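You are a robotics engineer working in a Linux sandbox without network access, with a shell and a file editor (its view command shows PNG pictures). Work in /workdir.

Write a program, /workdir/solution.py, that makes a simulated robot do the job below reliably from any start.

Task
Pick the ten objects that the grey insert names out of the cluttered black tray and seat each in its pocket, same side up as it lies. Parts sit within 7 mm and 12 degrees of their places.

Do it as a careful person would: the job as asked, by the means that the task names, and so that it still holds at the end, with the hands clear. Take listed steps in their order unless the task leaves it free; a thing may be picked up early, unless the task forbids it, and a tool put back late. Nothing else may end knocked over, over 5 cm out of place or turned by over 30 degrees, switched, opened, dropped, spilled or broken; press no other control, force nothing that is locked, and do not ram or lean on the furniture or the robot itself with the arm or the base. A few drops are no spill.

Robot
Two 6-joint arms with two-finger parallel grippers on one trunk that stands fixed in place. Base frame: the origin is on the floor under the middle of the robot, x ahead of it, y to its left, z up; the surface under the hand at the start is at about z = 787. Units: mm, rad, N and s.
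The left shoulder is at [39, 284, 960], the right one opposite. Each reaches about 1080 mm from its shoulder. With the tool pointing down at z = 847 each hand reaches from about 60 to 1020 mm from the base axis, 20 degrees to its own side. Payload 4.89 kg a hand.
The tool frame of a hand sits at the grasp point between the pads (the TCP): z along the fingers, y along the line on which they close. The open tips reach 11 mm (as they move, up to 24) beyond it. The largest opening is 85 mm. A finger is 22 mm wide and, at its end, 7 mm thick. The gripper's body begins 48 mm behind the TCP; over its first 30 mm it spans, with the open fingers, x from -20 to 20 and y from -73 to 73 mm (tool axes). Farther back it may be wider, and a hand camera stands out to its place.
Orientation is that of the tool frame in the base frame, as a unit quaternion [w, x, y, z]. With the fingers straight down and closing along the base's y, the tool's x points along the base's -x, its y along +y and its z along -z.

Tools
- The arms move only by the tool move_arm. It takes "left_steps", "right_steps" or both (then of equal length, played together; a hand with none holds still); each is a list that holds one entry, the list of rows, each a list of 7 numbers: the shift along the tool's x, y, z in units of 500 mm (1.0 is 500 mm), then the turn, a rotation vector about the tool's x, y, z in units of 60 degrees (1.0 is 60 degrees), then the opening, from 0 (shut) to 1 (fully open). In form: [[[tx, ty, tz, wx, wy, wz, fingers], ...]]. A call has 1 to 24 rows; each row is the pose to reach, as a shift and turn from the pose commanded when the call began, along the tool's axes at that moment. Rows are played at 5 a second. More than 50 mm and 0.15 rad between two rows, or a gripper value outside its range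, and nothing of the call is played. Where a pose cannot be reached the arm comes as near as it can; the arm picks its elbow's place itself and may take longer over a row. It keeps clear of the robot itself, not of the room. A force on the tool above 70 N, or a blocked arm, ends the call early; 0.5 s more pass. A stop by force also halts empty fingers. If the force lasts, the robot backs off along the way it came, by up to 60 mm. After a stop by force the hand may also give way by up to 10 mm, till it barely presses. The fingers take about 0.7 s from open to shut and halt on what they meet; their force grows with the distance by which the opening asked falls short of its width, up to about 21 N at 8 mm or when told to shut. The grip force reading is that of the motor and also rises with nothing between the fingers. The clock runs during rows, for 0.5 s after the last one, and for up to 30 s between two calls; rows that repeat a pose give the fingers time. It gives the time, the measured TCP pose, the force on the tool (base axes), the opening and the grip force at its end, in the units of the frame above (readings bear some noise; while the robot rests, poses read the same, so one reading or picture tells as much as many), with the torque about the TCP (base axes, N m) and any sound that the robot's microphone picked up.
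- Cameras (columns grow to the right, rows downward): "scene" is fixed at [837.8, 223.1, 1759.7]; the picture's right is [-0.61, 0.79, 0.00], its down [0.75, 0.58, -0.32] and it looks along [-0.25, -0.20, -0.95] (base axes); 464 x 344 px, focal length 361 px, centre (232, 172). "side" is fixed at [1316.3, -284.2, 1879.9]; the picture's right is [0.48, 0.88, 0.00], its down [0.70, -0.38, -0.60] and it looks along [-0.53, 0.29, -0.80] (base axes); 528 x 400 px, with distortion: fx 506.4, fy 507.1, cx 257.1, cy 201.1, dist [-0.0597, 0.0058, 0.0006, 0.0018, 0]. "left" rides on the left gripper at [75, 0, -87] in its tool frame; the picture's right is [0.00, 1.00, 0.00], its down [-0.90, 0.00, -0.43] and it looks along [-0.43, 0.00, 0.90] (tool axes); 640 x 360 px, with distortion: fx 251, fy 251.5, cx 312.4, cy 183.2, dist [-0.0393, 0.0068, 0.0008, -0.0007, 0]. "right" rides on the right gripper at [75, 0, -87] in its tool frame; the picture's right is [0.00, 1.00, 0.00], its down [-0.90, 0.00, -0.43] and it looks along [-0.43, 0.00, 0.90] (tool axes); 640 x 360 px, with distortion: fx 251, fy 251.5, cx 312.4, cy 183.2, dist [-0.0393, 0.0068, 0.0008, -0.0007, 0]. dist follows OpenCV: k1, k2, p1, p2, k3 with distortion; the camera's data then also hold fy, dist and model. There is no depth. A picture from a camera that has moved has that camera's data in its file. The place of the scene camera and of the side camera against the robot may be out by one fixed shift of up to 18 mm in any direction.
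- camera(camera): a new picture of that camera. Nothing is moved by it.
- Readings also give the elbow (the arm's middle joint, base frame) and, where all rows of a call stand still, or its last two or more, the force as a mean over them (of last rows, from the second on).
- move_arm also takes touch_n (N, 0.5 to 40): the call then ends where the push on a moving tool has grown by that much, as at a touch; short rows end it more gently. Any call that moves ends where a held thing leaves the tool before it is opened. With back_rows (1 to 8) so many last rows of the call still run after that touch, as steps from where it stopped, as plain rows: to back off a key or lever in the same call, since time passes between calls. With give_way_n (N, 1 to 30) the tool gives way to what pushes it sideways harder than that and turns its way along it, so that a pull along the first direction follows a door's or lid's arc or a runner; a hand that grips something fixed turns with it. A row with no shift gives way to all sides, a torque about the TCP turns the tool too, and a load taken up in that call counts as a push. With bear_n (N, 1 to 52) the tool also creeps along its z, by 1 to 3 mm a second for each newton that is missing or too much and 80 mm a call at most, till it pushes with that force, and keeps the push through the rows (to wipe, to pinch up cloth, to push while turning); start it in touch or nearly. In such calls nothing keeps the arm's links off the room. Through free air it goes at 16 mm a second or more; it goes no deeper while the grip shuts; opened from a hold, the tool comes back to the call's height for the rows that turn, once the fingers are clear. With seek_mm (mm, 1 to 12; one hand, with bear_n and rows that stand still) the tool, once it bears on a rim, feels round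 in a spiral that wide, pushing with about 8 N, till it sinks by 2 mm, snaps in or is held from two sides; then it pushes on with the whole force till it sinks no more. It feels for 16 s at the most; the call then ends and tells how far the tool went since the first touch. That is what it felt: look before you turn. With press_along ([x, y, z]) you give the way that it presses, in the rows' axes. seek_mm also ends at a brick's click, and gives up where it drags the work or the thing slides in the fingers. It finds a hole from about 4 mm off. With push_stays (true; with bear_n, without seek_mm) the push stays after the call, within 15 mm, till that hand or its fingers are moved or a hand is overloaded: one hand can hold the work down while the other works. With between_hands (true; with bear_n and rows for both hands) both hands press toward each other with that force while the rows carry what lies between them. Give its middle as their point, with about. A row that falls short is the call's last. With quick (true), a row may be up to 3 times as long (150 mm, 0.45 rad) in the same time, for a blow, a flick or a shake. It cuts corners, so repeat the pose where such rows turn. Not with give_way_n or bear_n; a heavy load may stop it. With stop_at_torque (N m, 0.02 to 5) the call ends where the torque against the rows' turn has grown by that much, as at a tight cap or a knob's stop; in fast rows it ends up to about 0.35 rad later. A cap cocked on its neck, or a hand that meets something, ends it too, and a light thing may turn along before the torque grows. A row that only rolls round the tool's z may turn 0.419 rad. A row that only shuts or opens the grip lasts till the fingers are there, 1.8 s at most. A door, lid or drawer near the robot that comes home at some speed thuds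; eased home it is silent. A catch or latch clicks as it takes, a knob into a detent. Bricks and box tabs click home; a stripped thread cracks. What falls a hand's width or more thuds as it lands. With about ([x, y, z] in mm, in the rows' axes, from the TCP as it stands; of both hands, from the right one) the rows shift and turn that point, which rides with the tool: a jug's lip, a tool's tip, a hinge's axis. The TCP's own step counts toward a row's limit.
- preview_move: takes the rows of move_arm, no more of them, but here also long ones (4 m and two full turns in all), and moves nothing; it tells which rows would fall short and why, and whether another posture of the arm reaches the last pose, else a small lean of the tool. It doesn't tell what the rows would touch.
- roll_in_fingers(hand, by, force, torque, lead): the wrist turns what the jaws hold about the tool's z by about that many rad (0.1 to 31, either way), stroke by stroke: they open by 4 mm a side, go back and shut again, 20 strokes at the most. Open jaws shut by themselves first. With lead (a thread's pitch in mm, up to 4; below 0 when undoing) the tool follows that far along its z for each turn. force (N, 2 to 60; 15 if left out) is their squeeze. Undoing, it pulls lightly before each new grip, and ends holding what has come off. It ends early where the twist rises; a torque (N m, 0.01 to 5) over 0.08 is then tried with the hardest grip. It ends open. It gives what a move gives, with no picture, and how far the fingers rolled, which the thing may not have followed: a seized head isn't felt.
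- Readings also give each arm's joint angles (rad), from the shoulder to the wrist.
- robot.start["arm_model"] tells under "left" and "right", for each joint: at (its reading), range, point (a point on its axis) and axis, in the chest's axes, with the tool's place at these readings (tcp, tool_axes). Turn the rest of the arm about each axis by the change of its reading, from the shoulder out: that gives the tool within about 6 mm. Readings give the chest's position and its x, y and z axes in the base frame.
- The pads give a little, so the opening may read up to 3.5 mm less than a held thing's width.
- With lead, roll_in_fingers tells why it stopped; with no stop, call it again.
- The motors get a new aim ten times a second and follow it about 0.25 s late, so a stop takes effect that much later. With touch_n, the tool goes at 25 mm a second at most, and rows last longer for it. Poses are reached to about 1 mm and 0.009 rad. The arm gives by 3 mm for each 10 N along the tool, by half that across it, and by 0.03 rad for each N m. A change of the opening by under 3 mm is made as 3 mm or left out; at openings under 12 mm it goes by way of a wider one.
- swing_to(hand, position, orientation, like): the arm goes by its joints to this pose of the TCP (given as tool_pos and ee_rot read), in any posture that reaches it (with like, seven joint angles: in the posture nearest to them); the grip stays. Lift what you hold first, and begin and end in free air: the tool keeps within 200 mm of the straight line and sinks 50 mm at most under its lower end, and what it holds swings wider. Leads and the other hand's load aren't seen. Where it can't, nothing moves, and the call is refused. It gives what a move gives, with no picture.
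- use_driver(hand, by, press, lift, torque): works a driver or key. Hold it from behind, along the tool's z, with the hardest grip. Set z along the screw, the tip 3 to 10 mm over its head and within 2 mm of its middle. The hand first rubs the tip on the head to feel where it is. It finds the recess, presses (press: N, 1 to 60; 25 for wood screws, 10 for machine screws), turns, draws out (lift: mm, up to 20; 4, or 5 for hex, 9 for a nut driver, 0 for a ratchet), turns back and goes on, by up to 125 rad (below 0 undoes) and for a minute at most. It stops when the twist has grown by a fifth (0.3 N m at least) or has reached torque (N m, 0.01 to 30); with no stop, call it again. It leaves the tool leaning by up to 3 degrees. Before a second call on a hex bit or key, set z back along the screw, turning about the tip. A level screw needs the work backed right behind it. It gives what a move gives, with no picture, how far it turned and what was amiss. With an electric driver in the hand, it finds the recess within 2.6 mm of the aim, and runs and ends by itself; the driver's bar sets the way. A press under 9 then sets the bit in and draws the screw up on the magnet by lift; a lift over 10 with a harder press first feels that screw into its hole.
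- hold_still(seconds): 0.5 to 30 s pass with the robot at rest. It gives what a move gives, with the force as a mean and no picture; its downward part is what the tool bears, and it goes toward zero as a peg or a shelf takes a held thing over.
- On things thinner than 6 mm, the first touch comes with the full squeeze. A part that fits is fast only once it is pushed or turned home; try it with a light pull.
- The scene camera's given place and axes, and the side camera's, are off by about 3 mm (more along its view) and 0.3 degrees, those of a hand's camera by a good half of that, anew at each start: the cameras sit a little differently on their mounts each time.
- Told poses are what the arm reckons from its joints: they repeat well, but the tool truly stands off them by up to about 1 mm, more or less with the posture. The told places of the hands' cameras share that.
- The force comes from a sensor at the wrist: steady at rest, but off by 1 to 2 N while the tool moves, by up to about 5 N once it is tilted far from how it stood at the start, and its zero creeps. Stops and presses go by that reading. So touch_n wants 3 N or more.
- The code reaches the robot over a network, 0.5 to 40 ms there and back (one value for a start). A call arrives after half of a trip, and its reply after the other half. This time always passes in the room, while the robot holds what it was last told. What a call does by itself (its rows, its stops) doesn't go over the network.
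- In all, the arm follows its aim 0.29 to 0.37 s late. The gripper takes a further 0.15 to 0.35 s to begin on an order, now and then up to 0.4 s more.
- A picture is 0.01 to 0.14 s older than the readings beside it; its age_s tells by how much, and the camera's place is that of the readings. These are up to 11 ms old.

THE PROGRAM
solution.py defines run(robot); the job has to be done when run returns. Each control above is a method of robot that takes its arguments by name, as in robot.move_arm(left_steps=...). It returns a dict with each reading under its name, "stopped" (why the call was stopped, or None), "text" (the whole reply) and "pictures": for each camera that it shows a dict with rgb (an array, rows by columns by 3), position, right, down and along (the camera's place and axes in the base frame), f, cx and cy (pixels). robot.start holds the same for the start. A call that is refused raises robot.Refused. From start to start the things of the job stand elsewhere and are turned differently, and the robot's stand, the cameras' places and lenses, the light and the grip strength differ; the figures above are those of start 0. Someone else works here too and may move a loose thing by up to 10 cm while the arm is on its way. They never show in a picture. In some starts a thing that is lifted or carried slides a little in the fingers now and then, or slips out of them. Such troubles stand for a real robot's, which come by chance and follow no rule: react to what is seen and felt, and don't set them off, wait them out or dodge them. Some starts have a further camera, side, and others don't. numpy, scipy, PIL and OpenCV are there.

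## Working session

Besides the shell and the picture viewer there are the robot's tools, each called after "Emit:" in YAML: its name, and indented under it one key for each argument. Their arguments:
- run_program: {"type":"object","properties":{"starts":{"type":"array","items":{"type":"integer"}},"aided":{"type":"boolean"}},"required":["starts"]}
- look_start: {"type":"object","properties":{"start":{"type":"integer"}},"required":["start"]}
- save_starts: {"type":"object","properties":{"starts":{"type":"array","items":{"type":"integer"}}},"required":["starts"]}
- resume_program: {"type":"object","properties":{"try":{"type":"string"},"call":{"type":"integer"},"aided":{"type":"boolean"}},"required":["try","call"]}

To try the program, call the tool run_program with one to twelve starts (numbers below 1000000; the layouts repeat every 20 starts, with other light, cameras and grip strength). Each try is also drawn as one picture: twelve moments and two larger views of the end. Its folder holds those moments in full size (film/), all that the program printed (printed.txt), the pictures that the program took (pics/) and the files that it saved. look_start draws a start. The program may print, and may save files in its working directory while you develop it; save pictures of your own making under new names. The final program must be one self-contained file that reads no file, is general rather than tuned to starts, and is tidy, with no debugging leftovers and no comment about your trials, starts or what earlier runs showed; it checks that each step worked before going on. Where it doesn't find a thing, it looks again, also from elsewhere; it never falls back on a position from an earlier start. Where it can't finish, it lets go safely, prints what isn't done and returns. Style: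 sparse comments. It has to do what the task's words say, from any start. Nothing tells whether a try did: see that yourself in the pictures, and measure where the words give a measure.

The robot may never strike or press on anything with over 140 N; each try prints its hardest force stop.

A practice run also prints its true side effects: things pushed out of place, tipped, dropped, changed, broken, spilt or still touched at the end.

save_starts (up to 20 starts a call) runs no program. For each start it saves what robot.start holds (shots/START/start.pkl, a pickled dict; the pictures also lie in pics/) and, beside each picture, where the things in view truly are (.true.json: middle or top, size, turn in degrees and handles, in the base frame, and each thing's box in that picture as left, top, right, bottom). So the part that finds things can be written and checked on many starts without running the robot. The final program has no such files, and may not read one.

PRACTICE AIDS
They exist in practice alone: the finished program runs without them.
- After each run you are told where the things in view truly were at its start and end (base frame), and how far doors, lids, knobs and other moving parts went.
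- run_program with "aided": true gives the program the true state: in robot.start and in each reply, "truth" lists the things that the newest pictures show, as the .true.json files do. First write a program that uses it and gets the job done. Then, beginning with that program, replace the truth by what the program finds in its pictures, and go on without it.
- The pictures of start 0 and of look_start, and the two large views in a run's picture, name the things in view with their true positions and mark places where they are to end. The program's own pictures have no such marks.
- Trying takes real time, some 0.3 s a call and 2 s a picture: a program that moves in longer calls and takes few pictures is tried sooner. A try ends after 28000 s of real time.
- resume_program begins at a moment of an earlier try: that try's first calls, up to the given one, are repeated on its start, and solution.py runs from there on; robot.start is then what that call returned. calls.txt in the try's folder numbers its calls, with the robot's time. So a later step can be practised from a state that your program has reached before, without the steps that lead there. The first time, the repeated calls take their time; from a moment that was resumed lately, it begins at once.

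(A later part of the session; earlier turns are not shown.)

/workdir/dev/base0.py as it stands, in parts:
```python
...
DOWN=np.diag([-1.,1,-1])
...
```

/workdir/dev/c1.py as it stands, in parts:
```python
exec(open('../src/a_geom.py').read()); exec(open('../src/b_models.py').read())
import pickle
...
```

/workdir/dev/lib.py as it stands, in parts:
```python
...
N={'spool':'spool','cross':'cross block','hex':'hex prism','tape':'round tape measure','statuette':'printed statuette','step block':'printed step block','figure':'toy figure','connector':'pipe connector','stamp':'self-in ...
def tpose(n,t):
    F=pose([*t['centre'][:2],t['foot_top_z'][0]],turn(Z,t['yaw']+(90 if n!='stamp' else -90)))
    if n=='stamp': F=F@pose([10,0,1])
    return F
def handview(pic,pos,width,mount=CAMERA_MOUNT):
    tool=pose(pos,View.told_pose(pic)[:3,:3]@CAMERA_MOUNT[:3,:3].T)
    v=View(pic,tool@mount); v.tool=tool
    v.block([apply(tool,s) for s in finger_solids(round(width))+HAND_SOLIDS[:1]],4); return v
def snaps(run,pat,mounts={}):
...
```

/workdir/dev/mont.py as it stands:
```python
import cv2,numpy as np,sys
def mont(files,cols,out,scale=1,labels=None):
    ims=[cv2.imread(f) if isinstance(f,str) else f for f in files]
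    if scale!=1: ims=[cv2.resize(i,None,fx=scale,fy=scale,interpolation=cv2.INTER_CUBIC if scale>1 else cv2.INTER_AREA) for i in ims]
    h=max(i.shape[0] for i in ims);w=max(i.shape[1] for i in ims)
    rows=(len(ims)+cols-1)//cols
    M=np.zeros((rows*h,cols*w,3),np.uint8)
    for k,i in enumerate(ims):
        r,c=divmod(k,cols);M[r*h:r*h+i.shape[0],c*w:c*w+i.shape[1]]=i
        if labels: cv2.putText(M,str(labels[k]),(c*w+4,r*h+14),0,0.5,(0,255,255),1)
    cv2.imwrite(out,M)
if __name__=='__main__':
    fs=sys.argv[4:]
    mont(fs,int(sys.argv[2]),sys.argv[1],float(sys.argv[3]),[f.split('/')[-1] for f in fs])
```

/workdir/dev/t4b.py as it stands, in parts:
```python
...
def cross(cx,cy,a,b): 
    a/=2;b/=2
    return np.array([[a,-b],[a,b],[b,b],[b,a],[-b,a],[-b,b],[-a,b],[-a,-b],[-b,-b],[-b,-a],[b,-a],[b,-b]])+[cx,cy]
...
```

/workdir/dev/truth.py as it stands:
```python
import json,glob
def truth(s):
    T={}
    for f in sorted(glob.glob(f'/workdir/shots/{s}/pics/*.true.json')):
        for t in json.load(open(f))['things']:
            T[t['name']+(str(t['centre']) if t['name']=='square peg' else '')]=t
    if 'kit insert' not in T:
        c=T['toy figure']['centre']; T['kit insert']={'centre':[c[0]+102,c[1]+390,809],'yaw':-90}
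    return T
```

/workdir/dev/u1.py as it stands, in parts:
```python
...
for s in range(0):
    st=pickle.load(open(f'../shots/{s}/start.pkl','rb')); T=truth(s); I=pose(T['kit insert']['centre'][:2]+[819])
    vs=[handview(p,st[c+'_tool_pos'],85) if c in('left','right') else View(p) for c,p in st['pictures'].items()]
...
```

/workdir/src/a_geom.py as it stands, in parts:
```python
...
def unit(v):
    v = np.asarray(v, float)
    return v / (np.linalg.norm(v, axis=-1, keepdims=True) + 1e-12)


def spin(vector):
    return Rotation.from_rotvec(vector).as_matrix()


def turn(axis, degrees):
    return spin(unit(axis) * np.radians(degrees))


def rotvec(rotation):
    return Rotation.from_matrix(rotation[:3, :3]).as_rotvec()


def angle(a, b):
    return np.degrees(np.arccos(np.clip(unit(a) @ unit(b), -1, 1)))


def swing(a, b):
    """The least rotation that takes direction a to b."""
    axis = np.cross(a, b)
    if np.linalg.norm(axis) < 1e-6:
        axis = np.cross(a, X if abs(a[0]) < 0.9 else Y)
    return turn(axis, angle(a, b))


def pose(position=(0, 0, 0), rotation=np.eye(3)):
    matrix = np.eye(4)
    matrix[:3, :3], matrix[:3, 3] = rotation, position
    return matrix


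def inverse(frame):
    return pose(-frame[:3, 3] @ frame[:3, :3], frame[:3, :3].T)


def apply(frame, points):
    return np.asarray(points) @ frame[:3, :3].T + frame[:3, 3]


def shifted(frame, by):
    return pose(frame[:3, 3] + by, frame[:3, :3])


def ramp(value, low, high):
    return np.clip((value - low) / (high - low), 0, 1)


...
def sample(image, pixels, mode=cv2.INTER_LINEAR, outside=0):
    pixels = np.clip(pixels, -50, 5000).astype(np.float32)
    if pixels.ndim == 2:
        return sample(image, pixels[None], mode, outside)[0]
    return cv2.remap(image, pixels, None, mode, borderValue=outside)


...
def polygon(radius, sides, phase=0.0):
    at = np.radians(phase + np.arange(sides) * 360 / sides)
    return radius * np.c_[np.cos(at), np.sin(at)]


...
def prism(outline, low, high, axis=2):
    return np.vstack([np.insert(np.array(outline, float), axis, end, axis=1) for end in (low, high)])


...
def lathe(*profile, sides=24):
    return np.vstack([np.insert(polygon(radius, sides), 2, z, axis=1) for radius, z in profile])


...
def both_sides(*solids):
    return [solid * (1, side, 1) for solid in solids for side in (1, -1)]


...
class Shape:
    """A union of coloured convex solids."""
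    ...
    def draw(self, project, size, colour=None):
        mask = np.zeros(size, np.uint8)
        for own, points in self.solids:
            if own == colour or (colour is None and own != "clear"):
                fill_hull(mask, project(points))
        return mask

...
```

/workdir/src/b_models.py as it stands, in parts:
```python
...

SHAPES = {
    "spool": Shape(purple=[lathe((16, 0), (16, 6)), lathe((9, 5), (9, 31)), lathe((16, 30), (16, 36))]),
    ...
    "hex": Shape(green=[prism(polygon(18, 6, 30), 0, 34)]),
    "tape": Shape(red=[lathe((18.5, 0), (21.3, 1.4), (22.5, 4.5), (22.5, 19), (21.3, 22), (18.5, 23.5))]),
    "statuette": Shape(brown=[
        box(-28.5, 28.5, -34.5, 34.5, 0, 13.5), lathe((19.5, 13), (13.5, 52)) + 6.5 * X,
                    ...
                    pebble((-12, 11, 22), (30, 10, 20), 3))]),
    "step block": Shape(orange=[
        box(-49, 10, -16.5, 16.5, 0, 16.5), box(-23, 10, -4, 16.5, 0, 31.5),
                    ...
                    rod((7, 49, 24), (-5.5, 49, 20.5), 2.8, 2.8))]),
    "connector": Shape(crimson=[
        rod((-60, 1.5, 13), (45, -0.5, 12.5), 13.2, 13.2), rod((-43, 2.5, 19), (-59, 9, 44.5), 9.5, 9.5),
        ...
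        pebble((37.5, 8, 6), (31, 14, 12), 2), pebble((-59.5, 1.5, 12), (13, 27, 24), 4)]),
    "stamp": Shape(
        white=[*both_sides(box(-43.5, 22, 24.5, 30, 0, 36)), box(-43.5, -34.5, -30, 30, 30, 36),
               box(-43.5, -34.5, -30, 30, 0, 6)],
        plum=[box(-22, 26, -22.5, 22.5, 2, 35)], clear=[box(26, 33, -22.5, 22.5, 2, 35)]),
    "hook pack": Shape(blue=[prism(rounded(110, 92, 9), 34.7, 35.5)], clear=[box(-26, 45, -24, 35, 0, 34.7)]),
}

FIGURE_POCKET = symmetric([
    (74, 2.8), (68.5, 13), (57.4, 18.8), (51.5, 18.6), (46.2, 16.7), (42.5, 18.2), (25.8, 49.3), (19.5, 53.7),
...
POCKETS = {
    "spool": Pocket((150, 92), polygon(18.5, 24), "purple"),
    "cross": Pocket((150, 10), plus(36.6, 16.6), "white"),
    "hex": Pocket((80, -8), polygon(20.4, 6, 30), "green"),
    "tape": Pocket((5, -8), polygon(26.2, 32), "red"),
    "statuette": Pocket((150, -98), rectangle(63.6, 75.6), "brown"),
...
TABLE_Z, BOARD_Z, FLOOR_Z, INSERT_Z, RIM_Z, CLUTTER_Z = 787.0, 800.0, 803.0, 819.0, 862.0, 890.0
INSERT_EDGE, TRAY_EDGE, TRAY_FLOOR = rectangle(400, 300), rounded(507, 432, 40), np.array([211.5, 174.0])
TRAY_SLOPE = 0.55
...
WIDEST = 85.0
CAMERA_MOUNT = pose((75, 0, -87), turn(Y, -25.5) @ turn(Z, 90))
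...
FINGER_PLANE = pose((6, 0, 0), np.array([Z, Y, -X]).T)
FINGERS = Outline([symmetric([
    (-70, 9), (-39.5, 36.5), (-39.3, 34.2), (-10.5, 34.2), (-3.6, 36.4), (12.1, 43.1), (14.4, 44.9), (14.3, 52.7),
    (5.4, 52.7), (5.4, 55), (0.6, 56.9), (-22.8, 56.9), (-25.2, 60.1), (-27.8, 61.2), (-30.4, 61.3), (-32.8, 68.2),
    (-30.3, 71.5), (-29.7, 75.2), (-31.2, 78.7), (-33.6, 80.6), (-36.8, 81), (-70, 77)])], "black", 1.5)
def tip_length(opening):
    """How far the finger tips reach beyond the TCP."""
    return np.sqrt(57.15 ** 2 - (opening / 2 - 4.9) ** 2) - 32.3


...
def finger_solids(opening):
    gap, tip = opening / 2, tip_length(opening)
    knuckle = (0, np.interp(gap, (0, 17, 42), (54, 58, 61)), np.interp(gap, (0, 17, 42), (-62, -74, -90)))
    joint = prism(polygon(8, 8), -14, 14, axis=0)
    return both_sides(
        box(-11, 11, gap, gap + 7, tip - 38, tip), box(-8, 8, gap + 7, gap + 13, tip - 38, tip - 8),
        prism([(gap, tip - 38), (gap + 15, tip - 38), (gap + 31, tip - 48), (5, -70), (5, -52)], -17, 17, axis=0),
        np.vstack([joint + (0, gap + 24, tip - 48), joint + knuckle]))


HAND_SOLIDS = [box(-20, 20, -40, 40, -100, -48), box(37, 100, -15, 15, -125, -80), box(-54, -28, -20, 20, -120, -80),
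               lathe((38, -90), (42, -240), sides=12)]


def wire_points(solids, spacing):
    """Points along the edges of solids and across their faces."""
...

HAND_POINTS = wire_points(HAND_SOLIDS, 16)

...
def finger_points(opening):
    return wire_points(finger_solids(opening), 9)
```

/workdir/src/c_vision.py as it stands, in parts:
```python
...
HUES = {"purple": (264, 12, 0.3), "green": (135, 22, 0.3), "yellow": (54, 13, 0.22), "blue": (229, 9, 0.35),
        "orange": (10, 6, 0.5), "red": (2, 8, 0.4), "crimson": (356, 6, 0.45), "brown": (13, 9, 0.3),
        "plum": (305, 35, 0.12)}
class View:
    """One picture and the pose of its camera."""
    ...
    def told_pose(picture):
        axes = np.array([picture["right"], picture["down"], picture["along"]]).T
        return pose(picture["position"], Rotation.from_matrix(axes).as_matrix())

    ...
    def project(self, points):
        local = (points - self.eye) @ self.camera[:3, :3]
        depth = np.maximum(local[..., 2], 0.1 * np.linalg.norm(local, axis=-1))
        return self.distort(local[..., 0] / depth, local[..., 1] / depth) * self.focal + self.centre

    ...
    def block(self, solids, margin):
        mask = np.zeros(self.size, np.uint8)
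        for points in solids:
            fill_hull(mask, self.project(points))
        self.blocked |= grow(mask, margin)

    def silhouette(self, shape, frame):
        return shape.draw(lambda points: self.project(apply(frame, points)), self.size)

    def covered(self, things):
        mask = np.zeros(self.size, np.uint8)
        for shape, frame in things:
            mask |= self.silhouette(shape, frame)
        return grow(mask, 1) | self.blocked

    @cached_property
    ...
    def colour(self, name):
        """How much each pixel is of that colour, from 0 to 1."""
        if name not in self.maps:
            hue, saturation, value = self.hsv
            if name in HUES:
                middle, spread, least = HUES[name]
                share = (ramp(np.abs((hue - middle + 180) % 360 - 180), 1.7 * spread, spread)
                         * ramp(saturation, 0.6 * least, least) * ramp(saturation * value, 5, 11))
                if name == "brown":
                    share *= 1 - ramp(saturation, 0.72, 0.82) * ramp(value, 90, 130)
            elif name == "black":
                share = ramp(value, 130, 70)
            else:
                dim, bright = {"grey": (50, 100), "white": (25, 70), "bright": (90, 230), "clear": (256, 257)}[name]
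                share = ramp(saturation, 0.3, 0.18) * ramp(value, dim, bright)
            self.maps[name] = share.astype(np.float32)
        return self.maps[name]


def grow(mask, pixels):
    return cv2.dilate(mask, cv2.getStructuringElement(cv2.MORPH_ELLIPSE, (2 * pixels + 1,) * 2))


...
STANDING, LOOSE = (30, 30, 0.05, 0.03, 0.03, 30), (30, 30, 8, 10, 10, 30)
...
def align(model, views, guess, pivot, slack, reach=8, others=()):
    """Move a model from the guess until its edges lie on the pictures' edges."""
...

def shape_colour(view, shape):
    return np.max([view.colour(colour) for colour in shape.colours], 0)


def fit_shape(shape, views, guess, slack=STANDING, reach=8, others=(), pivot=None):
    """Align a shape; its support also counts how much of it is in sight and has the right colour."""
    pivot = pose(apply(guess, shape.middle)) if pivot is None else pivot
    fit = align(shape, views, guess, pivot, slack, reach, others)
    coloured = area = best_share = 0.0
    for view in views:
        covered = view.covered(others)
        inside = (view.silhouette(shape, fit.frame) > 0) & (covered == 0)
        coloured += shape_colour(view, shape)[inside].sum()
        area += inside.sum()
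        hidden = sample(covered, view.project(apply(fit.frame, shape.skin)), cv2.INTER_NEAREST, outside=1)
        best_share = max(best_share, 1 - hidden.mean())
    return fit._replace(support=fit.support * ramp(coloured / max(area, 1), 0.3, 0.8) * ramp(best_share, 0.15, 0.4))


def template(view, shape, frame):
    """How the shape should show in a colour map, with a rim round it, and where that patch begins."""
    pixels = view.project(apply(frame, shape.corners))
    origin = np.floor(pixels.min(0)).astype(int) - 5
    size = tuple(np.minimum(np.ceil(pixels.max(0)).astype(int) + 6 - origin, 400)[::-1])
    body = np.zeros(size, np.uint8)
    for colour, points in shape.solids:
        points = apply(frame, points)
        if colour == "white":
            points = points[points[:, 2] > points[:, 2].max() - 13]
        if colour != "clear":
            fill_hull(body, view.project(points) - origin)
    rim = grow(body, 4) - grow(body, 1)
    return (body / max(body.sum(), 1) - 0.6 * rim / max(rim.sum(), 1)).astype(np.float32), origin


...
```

View /workdir/view/a.png

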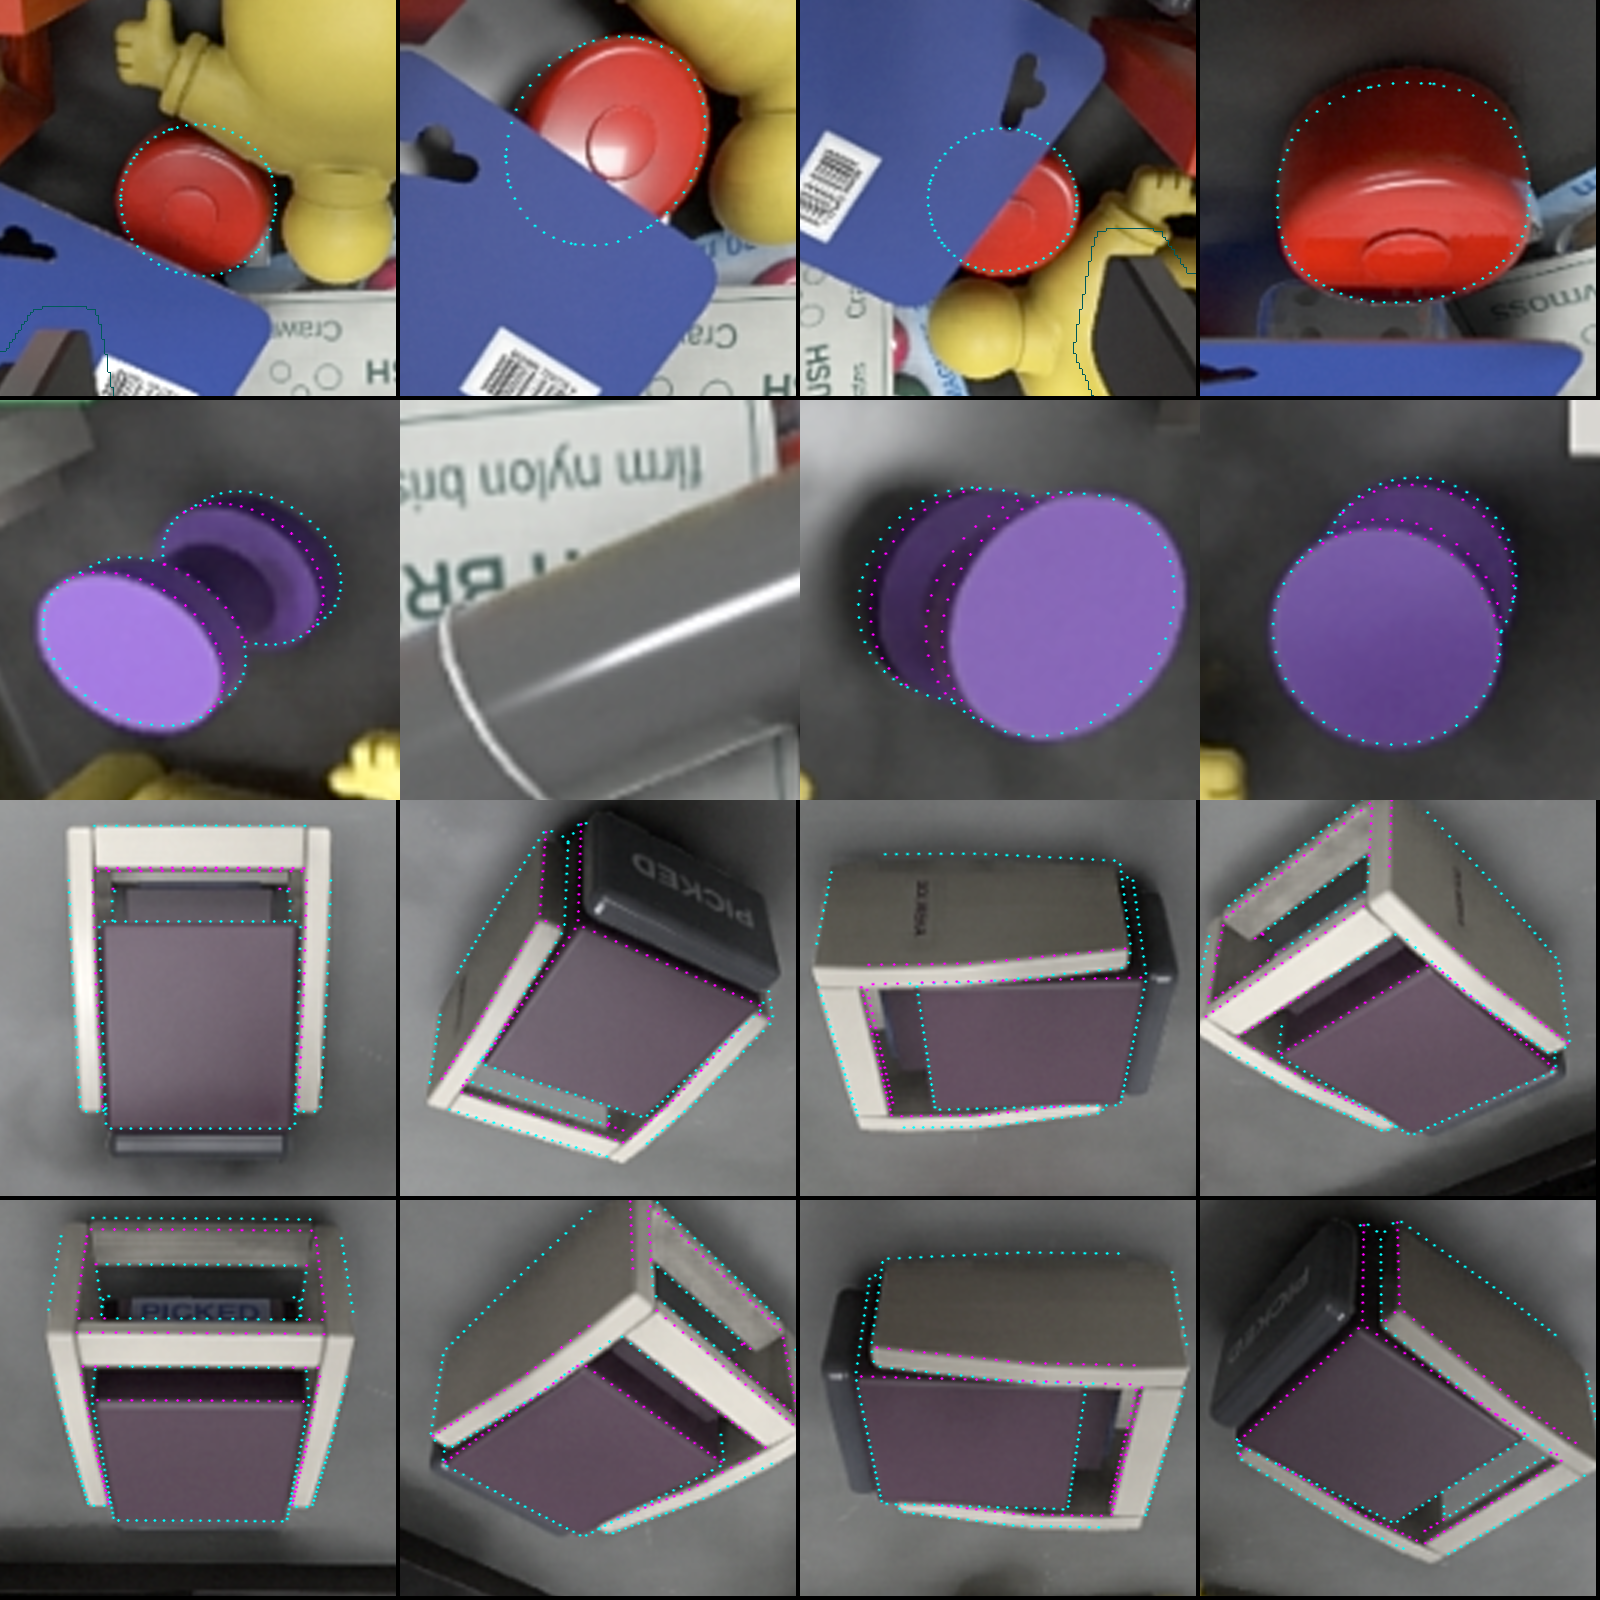

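```bash
cd /workdir; python - <<'EOF'
s=open('src/b_models.py').read()
a=s.index('    "tape": Shape'); b=s.index('    "statuette": Shape')
s=s[:a]+'''    "tape": Shape(red=[lathe((17.5, 0), (21, 1.5), (22.5, 5), (22.5, 17), (21.6, 20.5), (19, 23), (15.5, 24))]),
'''+s[b:]
a=s.index('    "stamp": Shape('); b=s.index('    "hook pack": Shape')
s=s[:a]+'''    "stamp": Shape(
        white=[*both_sides(prism([(-39.5, 0), (-39.5, 36), (-6, 35.5), (26, 31), (26, 2.5), (-6, 0)], 24.5, 30, 1)),
               box(-39.5, -30.5, -26, 26, 32, 36), box(-39.5, -30.5, -26, 26, 0, 4)],
        plum=[prism([(-19, 1), (-19, 34.5), (30, 33), (30, 0)], -23.5, 23.5, axis=1)],
        clear=[box(30, 40, -22.5, 22.5, 2, 31), box(-28, -19, -19, 19, 4, 30)]),
'''+s[b:]
s=s.replace('SHAPES = {','''# The parts as they sit in their pockets. What is "clear" takes up room but is not looked for.
SHAPES = {''')
s=s.replace('FIGURE_POCKET = ','''# Turns about z, in degrees, that leave a part as it was.
SYMMETRY = {"spool": 15, "tape": 15, "hex": 60, "cross": 90}
ROUND = ("spool", "tape")

# Where the pads close, along which axis, on what width, how far the tips pass that point, and how poor a grip it is.
Grip = namedtuple("Grip", "centre axis width depth cost")
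GRIPS = {
    "spool": [Grip((0, 0, 30), Y, 32, 12, 0)],
    "cross": [Grip((0, 0, 25), Y, 32, 9, 0), Grip((0, 0, 25), unit(X + Y), 31, 9, 1)],
    "hex": [Grip((0, 0, 26), X, 31, 9, 0)],
    "tape": [Grip((0, 0, 15), Y, 44.5, 6, 0), Grip((6, 0, 15), Y, 44.5, 6, 0.4)],
    "statuette": [Grip((5, 0, 46), Y, 52, 8, 0)]
    + [Grip((5.5, 0, 72), turn(Z, heading) @ Y, 31, 9, 2) for heading in range(0, 180, 30)],
    "step block": [Grip((3, 0, 58), Y, 33, 11, 0), Grip((27, -9.7, 64), Y, 13.7, 10, 1)],
    "figure": [Grip((-10, 0, 24), Y, 66, 6, 0), Grip((55, 0, 22), Y, 32, 7, 4)],
    "connector": [Grip((11, 0, 15), Y, 27, 7, 0), Grip((-12, -6.5, 29), Y, 18, 3.5, 1),
                  Grip((50, -5, 40), Y, 26, 9, 1)],
    "stamp": [Grip((2, 0, 28), Y, 60, 11, 0), Grip((2, 0, 29), Y, 60, 6, 0.5)],
}

FIGURE_POCKET = ''')
s=s.replace('''HAND_SOLIDS = [box(-20, 20, -40, 40, -100, -48), box(37, 100, -15, 15, -125, -80), box(-54, -28, -20, 20, -120, -80),
               lathe((38, -90), (42, -240), sides=12)]
''','''WRIST_SOLIDS = [box(37, 100, -15, 15, -125, -80), box(-54, -28, -20, 20, -120, -80),
                lathe((38, -90), (42, -240), sides=12)]
''').replace('''    return both_sides(
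        box(-11''','''    return [box(-20, 20, -40, 40, -100, -48)] + both_sides(
        box(-11''').replace('HAND_POINTS = wire_points(HAND_SOLIDS, 16)','WRIST_POINTS = wire_points(WRIST_SOLIDS, 16)')
open('src/b_models.py','w').write(s)
s=open('src/c_vision.py').read()
a=s.index('def shape_colour'); b=s.index('def template')
s=s[:a]+'''def fit_shape(shape, views, guess, slack=STANDING, reach=8, others=(), pivot=None):
    """Align a shape; its support also counts how much of it is in sight and has the right colours."""
    pivot = pose(apply(guess, shape.middle)) if pivot is None else pivot
    fit = align(shape, views, guess, pivot, slack, reach, others)
    colours = [colour for colour in shape.colours if colour != "clear"]
    coloured, area, in_sight = np.zeros(len(colours)), np.ones(len(colours)), 0.0
    for view in views:
        covered = view.covered(others)
        masks = [view.silhouette(shape, fit.frame, colour) for colour in colours]
        for index, colour in enumerate(colours):
            inside = (masks[index] > 0) & (sum(masks) == 1) & (covered == 0)
            coloured[index] += view.colour(colour)[inside].sum()
            area[index] += inside.sum()
        hidden = sample(covered, view.project(apply(fit.frame, shape.skin)), cv2.INTER_NEAREST, outside=1)
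        in_sight = max(in_sight, 1 - hidden.mean())
    return fit._replace(support=fit.support * ramp((coloured / area).min(), 0.25, 0.7) * ramp(in_sight, 0.15, 0.35))


'''+s[b:]
s=s.replace('''    def silhouette(self, shape, frame):
        return shape.draw(lambda points: self.project(apply(frame, points)), self.size)

    def covered(self, things):
        mask = np.zeros(self.size, np.uint8)
        for shape, frame in things:
            mask |= self.silhouette(shape, frame)
        return grow(mask, 1) | self.blocked
''','''    def silhouette(self, shape, frame, colour=None):
        return shape.draw(lambda points: self.project(apply(frame, points)), self.size, colour)

    def covered(self, things):
        key = tuple(frame.tobytes() for _, frame in things)
        if key not in self.maps:
            mask = np.zeros(self.size, np.uint8)
            for shape, frame in things:
                mask |= self.silhouette(shape, frame)
            self.maps[key] = grow(mask, 1)
        return self.maps[key] | self.blocked
''').replace('''                middle, spread, least = HUES[name]
''','''                middle, spread, least = HUES[name]
                least = np.maximum(least * (1 - 0.55 * ramp(value, 170, 235)), 0.1)
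''')
open('src/c_vision.py','w').write(s)
s=open('dev/lib.py').read().replace('finger_solids(round(width))+HAND_SOLIDS[:1]','finger_solids(round(width))').replace('[a-e]_','[a-f]_'); open('dev/lib.py','w').write(s)
EOF
cat > src/d_arm.py <<'EOF'


# ---------------------------------------------------------------- the arms

class Setback(Exception):
    """A step did not work."""


class Link:
    """The line to the robot, with its latest readings."""

    def __init__(self, robot):
        self.robot, self.readings, self.moves = robot, robot.start, 0

    def move(self, **arguments):
        self.moves += 1
        try:
            self.readings = self.robot.move_arm(**arguments)
        except self.robot.Refused as refusal:
            raise Setback(f"a move was refused: {refusal}") from refusal
        return self.readings["stopped"]

    def picture(self, camera):
        return self.robot.camera(camera=camera)["pictures"][camera]


class Arm:
    TRAVEL_Z, HIGH_Z = 935.0, 1080.0

    def __init__(self, link, side):
        self.link, self.side = link, side
        self.sign = 1 if side == "left" else -1
        self.shoulder = np.array([60, 420 * self.sign, 960.0])
        self.rest = pose((400, 540 * self.sign, 1120), DOWN)
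        self.mount = CAMERA_MOUNT
        self.opening = WIDEST

    @property
    def tool(self):
        w, x, y, z = self.link.readings[self.side + "_ee_rot"]
        return pose(self.link.readings[self.side + "_tool_pos"], Rotation.from_quat([x, y, z, w]).as_matrix())

    @property
    def width(self):
        return float(self.link.readings[self.side + "_gripper_width"])

    @property
    def parked(self):
        return np.linalg.norm(self.tool[:3, 3] - self.rest[:3, 3]) < 30

    def wrist(self, tools):
        """The wrist's place from the shoulder, and the bearing of the arm's plane."""
        wrist = tools[..., :3, 3] - 242 * tools[..., :3, 2] - self.shoulder
        aside = np.arcsin(134 / np.maximum(np.hypot(wrist[..., 0], wrist[..., 1]), 134))
        return wrist, np.arctan2(wrist[..., 1], wrist[..., 0]) + self.sign * aside

    def strain(self, tools):
        """How awkward each tool pose is for this arm; infinite where it is out of reach."""
        wrist, bearing = self.wrist(tools)
        outward = np.stack([np.cos(bearing), np.sin(bearing), 0 * bearing], -1)
        link = unit(np.cross(tools[..., :3, 2], np.cross(Z, outward)))
        forearm_end = wrist - 100 * link
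        radial, height = (forearm_end * outward).sum(-1), forearm_end[..., 2]
        stretch = np.hypot(radial, height)
        roll = np.arccos(np.clip(-(link * tools[..., :3, 0]).sum(-1), -1, 1))
        from_trunk = np.hypot(wrist[..., 0] + 20, np.maximum(np.abs(wrist[..., 1] + self.shoulder[1]) - 284, 0))
        possible = (stretch < 803) & (radial > 200) & (height > -40) & (roll < 2.7) & (from_trunk > 240)
        return np.where(possible, 0.8 * ramp(stretch, 770, 803) + 0.12 * roll ** 2, np.inf)

    def lean_and_heading(self, tool):
        lean = swing(-Z, tool[:3, 2])
        level = lean.T @ tool[:3, :3] @ DOWN
        bearing = self.wrist(tool)[1]
        return rotvec(lean), bearing + (np.arctan2(level[1, 0], level[0, 0]) - bearing + np.pi) % (2 * np.pi) - np.pi

    def between(self, start, end, step):
        """Poses from start to end that never wind the wrist past its stop."""
        (lean, heading), (end_lean, end_heading) = self.lean_and_heading(start), self.lean_and_heading(end)
        shift, tilt, twist = end[:3, 3] - start[:3, 3], end_lean - lean, end_heading - heading
        count = int(max(np.linalg.norm(shift) / step, (np.linalg.norm(tilt) + abs(twist)) / 0.12)) + 1
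        return [pose(start[:3, 3] + share * shift,
                     spin(lean + share * tilt) @ spin((heading + share * twist) * Z) @ DOWN)
                for share in np.arange(1, count + 1) / count]

    def play(self, poses, **options):
        origin = inverse(self.tool)
        rows = [np.r_[step[:3, 3] / 500, rotvec(step) / np.radians(60), self.opening / WIDEST].tolist()
                for step in (origin @ target for target in poses)]
        return self.link.move(**{self.side + "_steps": [rows]}, **options)

    def move(self, *waypoints, step=45, pause=0, **options):
        """Go through the waypoints. Returns False if a touch ended the move."""
        poses = [self.tool]
        for waypoint in waypoints:
            poses += self.between(poses[-1], waypoint, step)
        poses = poses[1:] + poses[-1:] * pause
        for first in range(0, len(poses), 24):
            stopped = self.play(poses[first:first + 24], **options)
            if stopped and "touch_n" in options:
                return False
            if stopped:
                raise Setback(stopped)
        if np.linalg.norm(self.tool[:3, 3] - poses[-1][:3, 3]) > 8 and "bear_n" not in options:
            raise Setback(f"the {self.side} hand did not get there")
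        return True

    def feel(self, *waypoints, force=4.0):
        return self.move(*waypoints, step=5, touch_n=force)

    def set_opening(self, opening):
        self.opening = float(np.clip(opening, 0, WIDEST))
        self.play([self.tool] * 3)

    def raised(self, tool, z):
        return shifted(tool, max(z - tool[2, 3], 0) * Z)

    def travel(self, target, opening=None):
        """Go over everything on the table to a pose in free air, and come to rest."""
        if self.tool[2, 3] < self.TRAVEL_Z - 15:
            self.move(self.raised(self.tool, self.TRAVEL_Z), step=25)
        self.opening = self.opening if opening is None else opening
        above = self.raised(target, self.HIGH_Z)
        if self.parked and target[2, 3] < self.HIGH_Z:
            self.move(shifted(above, 70 * unit(self.shoulder - above[:3, 3])), target, pause=2)
        else:
            self.move(target, pause=2)

    def park(self):
        if not self.parked:
            clear = self.raised(self.tool, self.TRAVEL_Z)
            inward = unit((self.shoulder - clear[:3, 3]) * (1, 1, 0))
            self.move(clear, self.raised(shifted(clear, 40 * inward), self.HIGH_Z), self.rest)

    def picture(self):
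        picture = self.link.picture(self.side)
        tool = pose(self.tool[:3, 3], View.told_pose(picture)[:3, :3] @ CAMERA_MOUNT[:3, :3].T)
        view = View(picture, tool @ self.mount)
        view.block([apply(tool, solid) for solid in finger_solids(round(min(self.width, WIDEST)))], 4)
        return view

    def tool_in(self, view):
        return view.camera @ inverse(self.mount)

    def calibrate(self):
        """Find how the camera sits on the hand from the outline of the open fingers."""
        view = self.picture()
        view.blocked[:] = 0
        fit = align(FINGERS, [view], self.tool_in(view) @ FINGER_PLANE, view.camera, (3, 3, 3, 0.15, 0.15, 0.15), 14)
        if fit.support > 0.55:
            self.mount = FINGER_PLANE @ inverse(fit.frame) @ view.camera
        return fit.support > 0.55

    def viewpoint(self, target, distance, slant=0.0):
        """The cost and tool pose of a look at a point, slanted sideways by so many degrees."""
        ray = turn(Y, -13) @ Z
        across = np.cross(target - self.shoulder, Z)
        options = []
        for tilt in (-8, 0, 10, 20, 30, 40):
            rotation = turn(across, tilt) @ turn(X, slant) @ DOWN
            tool = pose(target - rotation @ (distance * ray + CAMERA_MOUNT[:3, 3]), rotation)
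            tool = self.raised(tool, self.TRAVEL_Z + abs(slant))
            options.append((float(self.strain(tool)) + 0.04 * tilt, tool))
        return min(options, key=lambda option: option[0])
EOF
cat > src/e_plan.py <<'EOF'


# ---------------------------------------------------------------- the scene, and how to move a part in it

class Scene:
    def __init__(self):
        self.insert = self.tray = None
        self.parts = {}

    def others(self, name):
        return [(SHAPES[other], frame) for other, frame in self.parts.items() if other != name]

    def place(self, name):
        return self.insert @ pose((*POCKETS[name].centre, FLOOR_Z - INSERT_Z))

    def places(self, name):
        return [self.place(name) @ pose(rotation=turn(Z, heading))
                for heading in range(0, 360, SYMMETRY.get(name, 360))]

    def beyond_insert(self, points):
        return (np.abs(apply(inverse(self.insert), points)[..., :2]) - INSERT_EDGE[2]).max(-1)

    def beyond_tray_floor(self, points):
        return (np.abs(apply(inverse(self.tray), points)[..., :2]) - TRAY_FLOOR).max(-1)

    def ground(self, points):
        """The height of the furniture under each point, with the pockets taken as filled."""
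        insert, tray = self.beyond_insert(points), self.beyond_tray_floor(points)
        in_tray = np.clip(FLOOR_Z + tray / TRAY_SLOPE, FLOOR_Z, RIM_Z)
        return np.select([tray < 44, insert < 0, (insert < 60) | (tray < 75)], [in_tray, INSERT_Z, BOARD_Z], TABLE_Z)

    def above_ground(self, points):
        gaps = points[:, 2] - self.ground(points)
        tray = self.beyond_tray_floor(points)
        return np.where((tray > 0) & (tray < 32), 0.48 * gaps + 1.5, gaps).min()

    def from_parts(self, points, without):
        gaps = [gap_to(shape, frame, points) for shape, frame in self.others(without)]
        return min(gaps, default=Shape.MARGIN)

    def above_clutter(self, points):
        """Unknown things may stand in the tray and round the insert."""
        insert, tray = self.beyond_insert(points), self.beyond_tray_floor(points)
        risky = (tray < 0) | ((insert > 0) & (insert < 150) & (tray > 200))
        return (points[risky, 2] - CLUTTER_Z).min(initial=50)

    def stand(self, shape, point, attitude):
        origin = point - attitude @ shape.middle
        floor = FLOOR_Z if self.beyond_tray_floor(point) < 35 else self.ground(point)
        return pose((*origin[:2], floor - (shape.corners @ attitude[2]).min()), attitude)


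def gap_to(shape, frame, points):
    points = apply(inverse(frame), points)
    near = points[np.linalg.norm(points - shape.middle, axis=1) < shape.radius + Shape.MARGIN]
    return shape.distance(near).min(initial=Shape.MARGIN)


def lowest(name, frame):
    return apply(frame, SHAPES[name].corners)[:, 2].min()


def middle(name, frame):
    return apply(frame, SHAPES[name].middle)


def carry_lift(name, frame):
    return max(CLUTTER_Z + 12 - lowest(name, frame), 60) * Z


def misfit(name, frame, goal):
    """How far a part is from a pose, in mm and in degrees."""
    if name in ROUND:
        degrees = angle(frame[:3, 2], goal[:3, 2])
    else:
        degrees = min(np.degrees(np.linalg.norm(rotvec(turn(Z, heading) @ goal[:3, :3].T @ frame[:3, :3])))
                      for heading in range(0, 360, SYMMETRY.get(name, 360)))
    return np.linalg.norm(middle(name, frame) - middle(name, goal)), degrees


def tightness(gap, roomy=7.0, limit=-0.5):
    return np.inf if gap < limit else 2.5 * ramp(gap, roomy, limit) ** 2


def holds(name, frame):
    """Each way to take the part as it lies: the grip, and the tool's pose in the part's frame."""
    found, up = {}, frame[2, :3]
    for grip in GRIPS[name]:
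        for heading in range(0, 360, SYMMETRY.get(name, 360)):
            centre = turn(Z, heading) @ grip.centre
            for closing in turn(Z, heading) @ grip.axis * [[1], [-1]]:
                if abs(closing @ up) > 0.75:
                    continue
                down = unit(closing * (closing @ up) - up)
                for lean in np.radians([0, 8, -8, 16, -16, 24, -24, 32, -32, 42, -42, 52, -52]):
                    along = np.cos(lean) * down + np.sin(lean) * np.cross(closing, down)
                    hold = pose(centre + along * (grip.depth - tip_length(grip.width)),
                                np.array([np.cross(closing, along), closing, along]).T)
                    found[(hold.round(3) + 0.0).tobytes()] = grip, hold
    return list(found.values())


Plan = namedtuple("Plan", "cost arm grip hold opening sidestep goal")


class Planner:
    """Chooses the arm, the hold and the way out for one part."""

    def __init__(self, scene, name, failed=()):
        self.scene, self.name, self.shape, self.failed = scene, name, SHAPES[name], failed

    def crowding(self, tool, opening):
        """The cost of coming straight down to this pose past the other parts and the clutter."""
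        fingers, wrist = apply(tool, finger_points(opening)), apply(tool, WRIST_POINTS)
        swept = np.vstack([fingers, fingers + 12 * Z, fingers + 28 * Z, wrist])
        return (tightness(self.scene.from_parts(swept, self.name)) + tightness(self.scene.above_ground(wrist), 20, 4)
                + tightness(self.scene.above_clutter(wrist), 0, -22))

    def sidestep(self, frame):
        """The least level shift that frees the part from under others, or None."""
        skin = apply(frame, self.shape.skin)
        lying = self.scene.from_parts(skin, self.name)
        for distance in (0, 10, 18, 26):
            options = []
            for shift in np.insert(polygon(distance, 16 if distance else 1), 2, 0, axis=1):
                rising = np.vstack([skin + shift + height * Z for height in (5, 12, 20, 32, 48)])
                sliding = np.vstack([skin + shift / 2, skin + shift]) + 2 * Z
                if distance == 0 or (self.scene.from_parts(sliding, self.name) > min(lying, 2) - 1
                                     and self.scene.above_ground(sliding) > -1):
                    options.append((self.scene.from_parts(rising, self.name), shift))
            gap, shift = max(options, key=lambda option: option[0], default=(-np.inf, None))
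            if gap > (2.5 if distance else min(lying, 1) - 1.5):
                return shift
        return None

    def entry(self, frame, grip, hold):
        """The cost of reaching round the part, and the best opening for it."""
        tool, options = frame @ hold, []
        for margin, cost in ((15, 0), (11, 0.25), (8, 0.6)):
            opening = round(grip.width + margin)
            fingers = apply(tool, finger_points(opening))
            cost += tightness(self.scene.above_ground(fingers), 5, -1)
            cost += tightness(gap_to(self.shape, frame, np.vstack([fingers, apply(tool, WRIST_POINTS)])), 2, -2)
            options.append((cost + self.crowding(tool, opening) if cost < np.inf else cost, opening))
            if options[-1][0] < 0.25:
                break
        return min(options)

    def release(self, goal, hold, width):
        """How far above the goal the fingers have to let go, and the cost of that."""
        tool, opening = goal @ hold, round(min(width + 10, WIDEST))
        short = max(1.5 - self.scene.above_ground(apply(tool, finger_points(round(width)))), 0)
        return short, 0.4 * tightness(11 - short, 8, 0) + self.crowding(shifted(tool, short * Z), opening)

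    def plan(self, frame, goals, arms, limit):
        """The cheapest way to one of the (cost, pose) goals, if any costs less than the limit."""
        sidestep, options = self.sidestep(frame), holds(self.name, frame)
        if sidestep is None or not options or not goals:
            return None
        in_part = np.array([hold for _, hold in options])

        def effort(arm, at):
            tools = at @ in_part
            tilt = np.degrees(np.arccos(np.clip(-tools[:, 2, 2], -1, 1)))
            return (np.maximum(arm.strain(tools), arm.strain(pose(carry_lift(self.name, at)) @ tools))
                    + np.where(tilt < 58, 0.01 * tilt + (tilt / 42) ** 2, np.inf))

        own = np.array([grip.cost + sum(2.5 for bad in self.failed if np.abs(bad - hold)[:3, :3].max() < 0.3
                                        and np.abs(bad - hold).max() < 5) for grip, hold in options])
        costs = np.array([[own + effort(arm, frame) + effort(arm, goal) + cost for cost, goal in goals]
                          for arm in arms])
        best, entries, releases = None, {}, 0
        for index in zip(*np.unravel_index(np.argsort(costs, axis=None), costs.shape)):
            if costs[index] >= limit or releases > 300:
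                break
            arm, goal, (grip, hold) = arms[index[0]], goals[index[1]][1], options[index[2]]
            if index[2] not in entries:
                entries[index[2]] = self.entry(frame, grip, hold)
            cost, opening = entries[index[2]]
            cost += costs[index]
            if cost < limit:
                releases += 1
                cost += self.release(goal, hold, grip.width)[1]
            if cost < limit:
                best, limit = Plan(cost, arm, grip, hold, opening, sidestep, goal), cost - 0.15
        return best
EOF
cd dev; cat > p1.py <<'EOF'
from lib import *
ORDER=["spool","cross","statuette","hex","step block","stamp","figure","tape","hook pack","connector"]
arms=[Arm(None,'left'),Arm(None,'right')]
for s in map(int,sys.argv[1:]):
    T=truth(s); T3=truth(3); sc=Scene(); c=np.array(T['kit insert']['centre'][:2]+[819.]); sc.insert=pose(c); sc.tray=pose(c+[29,-384,43])
    sc.parts={n:shifted(tpose(n,T3[N[n]]),c-[690,170,819]) for n in SHAPES}
    print('--',s,c)
    for n in ORDER:
        if n!='hook pack':
            t=time.time(); F=sc.parts[n]
            goals=[(0.01*np.degrees(np.linalg.norm(rotvec(g@inverse(F)))),g) for g in sc.places(n)]
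            P=Planner(sc,n); p=P.plan(F,goals,arms,12)
            if p:
                tl=F@p.hold; l,h=p.arm.lean_and_heading(tl)
                print(f'{n:11s} {p.cost:.1f} {p.arm.side:5s} grip{[g is p.grip for g in GRIPS[n]].index(True)} tilt {np.degrees(np.linalg.norm(l)):.0f} yaw {np.degrees(h):.0f} turn {np.degrees(rotvec(p.goal@inverse(F))[2]):.0f} op {p.opening} side {p.sidestep[:2].round()} entry {P.entry(F,p.grip,p.hold)[0]:.1f} gnd {sc.above_ground(apply(tl,finger_points(p.opening))):.1f} rel {np.array(P.release(p.goal,p.hold,p.grip.width)).round(1)} {time.time()-t:.1f}s')
            else: print(n,None,round(time.time()-t,1))
        sc.parts[n]=sc.place(n)
EOF
python p1.py 3 9 4 > f1.txt & python p1.py 2 5 12 > f2.txt; wait; cat f1.txt f2.txt
```

```text
-- 3 [690. 170. 819.]
spool       0.0 left  grip0 tilt 0 yaw -15 turn 0 op 47 side [0. 0.] entry 0.0 gnd 20.1 rel [0. 0.] 5.6s
cross       0.1 left  grip0 tilt 0 yaw -0 turn 0 op 47 side [0. 0.] entry 0.0 gnd 18.1 rel [1.5 0. ] 0.0s
statuette   0.6 left  grip0 tilt 8 yaw 0 turn 0 op 63 side [0. 0.] entry 0.4 gnd 3.7 rel [0. 0.] 0.1s
hex         0.3 left  grip0 tilt 0 yaw -60 turn 30 op 46 side [0. 0.] entry 0.0 gnd 19.0 rel [0.5 0. ] 0.1s
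step block  0.1 right grip0 tilt 0 yaw -4 turn 4 op 48 side [0. 0.] entry 0.0 gnd 49.1 rel [0. 0.] 0.1s
stamp       0.2 right grip0 tilt 0 yaw -1 turn 1 op 75 side [0. 0.] entry 0.1 gnd 3.6 rel [0.5 0. ] 0.1s
figure      0.5 right grip0 tilt 0 yaw -3 turn 3 op 77 side [0. 0.] entry 0.4 gnd 21.6 rel [0. 0.] 0.2s
tape        1.3 right grip1 tilt 0 yaw -30 turn 0 op 60 side [0. 0.] entry 0.0 gnd 12.2 rel [8.5 0.5] 1.0s
connector   3.6 right grip1 tilt 0 yaw 0 turn 0 op 26 side [0. 0.] entry 2.0 gnd 0.8 rel [0.  0.2] 0.2s
-- 9 [790. 270. 819.]
spool       0.3 left  grip0 tilt 8 yaw -15 turn 0 op 47 side [0. 0.] entry 0.0 gnd 18.6 rel [1. 0.] 0.1s
cross       0.4 left  grip0 tilt 8 yaw -0 turn 0 op 47 side [0. 0.] entry 0.0 gnd 16.6 rel [3. 0.] 0.0s
statuette   1.2 left  grip0 tilt 16 yaw 0 turn 0 op 63 side [0. 0.] entry 0.5 gnd 3.2 rel [0. 0.] 0.0s
hex         0.3 left  grip0 tilt 0 yaw -0 turn -30 op 46 side [0. 0.] entry 0.0 gnd 8.3 rel [0.5 0. ] 0.0s
step block  0.4 left  grip0 tilt 8 yaw -4 turn 4 op 48 side [0. 0.] entry 0.0 gnd 47.6 rel [0. 0.] 0.0s
stamp       1.2 left  grip0 tilt 16 yaw -1 turn 1 op 71 side [0. 0.] entry 0.4 gnd 3.8 rel [3.1 0. ] 0.0s
figure      0.5 left  grip0 tilt 0 yaw -3 turn 3 op 77 side [0. 0.] entry 0.4 gnd 21.6 rel [0. 0.] 0.0s
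tape        1.5 left  grip1 tilt 8 yaw -30 turn 0 op 60 side [0. 0.] entry 0.0 gnd 10.6 rel [10.   0.8] 0.4s
connector None 0.0
-- 4 [840. 170. 819.]
spool       1.1 left  grip0 tilt 16 yaw -15 turn 0 op 47 side [0. 0.] entry 0.0 gnd 17.4 rel [2.1 0. ] 0.1s
cross       1.4 left  grip0 tilt 24 yaw -0 turn 0 op 47 side [0. 0.] entry 0.0 gnd 14.2 rel [5.2 0.1] 0.0s
statuette   4.3 left  grip6 tilt 32 yaw -30 turn 0 op 46 side [0. 0.] entry 0.0 gnd 20.3 rel [0. 0.] 0.0s
hex         0.9 left  grip0 tilt 8 yaw -0 turn -30 op 46 side [0. 0.] entry 0.0 gnd 7.8 rel [2. 0.] 0.0s
step block  1.0 right grip0 tilt 16 yaw -4 turn 4 op 48 side [0. 0.] entry 0.0 gnd 46.4 rel [0. 0.] 0.0s
stamp       2.0 right grip0 tilt 24 yaw -1 turn 1 op 71 side [0. 0.] entry 0.6 gnd 2.9 rel [4. 0.] 0.0s
figure      0.5 right grip0 tilt 0 yaw -3 turn 3 op 77 side [0. 0.] entry 0.4 gnd 21.6 rel [0. 0.] 0.0s
tape None 2.7
connector None 0.0
-- 2 [890. 270. 819.]
spool       1.8 left  grip0 tilt 24 yaw -0 turn 0 op 47 side [0. 0.] entry 0.0 gnd 16.4 rel [3. 0.] 5.5s
cross       2.0 left  grip0 tilt 32 yaw -0 turn 0 op 47 side [0. 0.] entry 0.0 gnd 6.3 rel [6.  0.1] 0.0s
statuette   5.1 left  grip6 tilt 42 yaw -30 turn 0 op 46 side [0. 0.] entry 0.1 gnd 16.4 rel [0. 0.] 0.1s
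hex         1.1 left  grip0 tilt 16 yaw -0 turn -30 op 46 side [0. 0.] entry 0.0 gnd 7.3 rel [3.2 0. ] 0.0s
step block  1.5 left  grip0 tilt 24 yaw -4 turn 4 op 48 side [0. 0.] entry 0.0 gnd 45.4 rel [0. 0.] 0.1s
stamp       3.9 left  grip1 tilt 32 yaw -1 turn 1 op 71 side [0. 0.] entry 0.9 gnd 3.6 rel [0. 0.] 0.1s
figure      0.8 left  grip0 tilt 16 yaw -3 turn 3 op 81 side [0. 0.] entry 0.1 gnd 20.1 rel [2.3 0. ] 0.1s
tape None 1.1
connector None 0.0
-- 5 [897. 367. 819.]
spool       1.9 left  grip0 tilt 24 yaw -0 turn 0 op 47 side [0. 0.] entry 0.0 gnd 16.4 rel [3. 0.] 0.1s
cross       2.0 left  grip0 tilt 32 yaw -0 turn 0 op 47 side [0. 0.] entry 0.0 gnd 6.3 rel [6.  0.1] 0.0s
statuette   4.3 left  grip0 tilt 32 yaw 0 turn 0 op 63 side [0. 0.] entry 2.1 gnd 2.1 rel [0. 0.] 0.0s
hex         1.0 left  grip0 tilt 16 yaw -0 turn -30 op 46 side [0. 0.] entry 0.0 gnd 7.3 rel [3.2 0. ] 0.0s
step block  0.7 left  grip0 tilt 8 yaw -4 turn 4 op 48 side [0. 0.] entry 0.0 gnd 47.6 rel [0. 0.] 0.0s
stamp       1.3 left  grip0 tilt 16 yaw -1 turn 1 op 71 side [0. 0.] entry 0.4 gnd 3.8 rel [3.1 0. ] 0.0s
figure      0.5 left  grip0 tilt 0 yaw -3 turn 3 op 77 side [0. 0.] entry 0.4 gnd 21.6 rel [0. 0.] 0.1s
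tape        2.1 left  grip1 tilt 8 yaw -30 turn 0 op 60 side [0. 0.] entry 0.0 gnd 10.6 rel [10.   0.8] 0.6s
connector None 0.0
-- 12 [740. 320. 819.]
spool       0.0 left  grip0 tilt 0 yaw -15 turn 0 op 47 side [0. 0.] entry 0.0 gnd 20.1 rel [0. 0.] 0.1s
cross       0.0 left  grip0 tilt 0 yaw -0 turn 0 op 47 side [0. 0.] entry 0.0 gnd 18.1 rel [1.5 0. ] 0.0s
statuette   0.6 left  grip0 tilt 8 yaw 0 turn 0 op 63 side [0. 0.] entry 0.4 gnd 3.7 rel [0. 0.] 0.0s
hex         0.3 left  grip0 tilt 0 yaw -0 turn 30 op 46 side [0. 0.] entry 0.0 gnd 8.3 rel [0.5 0. ] 0.0s
step block  0.1 left  grip0 tilt 0 yaw -4 turn 4 op 48 side [0. 0.] entry 0.0 gnd 49.1 rel [0. 0.] 0.0s
stamp       0.2 left  grip0 tilt 0 yaw -1 turn 1 op 75 side [0. 0.] entry 0.1 gnd 3.6 rel [0.5 0. ] 0.0s
figure      0.5 left  grip0 tilt 0 yaw -3 turn 3 op 77 side [0. 0.] entry 0.4 gnd 21.6 rel [0. 0.] 0.0s
tape        1.0 left  grip1 tilt 0 yaw -30 turn 0 op 60 side [0. 0.] entry 0.0 gnd 12.2 rel [8.5 0.5] 0.7s
connector   6.8 left  grip1 tilt 16 yaw 0 turn 0 op 26 side [0. 0.] entry 4.3 gnd -0.4 rel [0.  0.1] 0.1s
```

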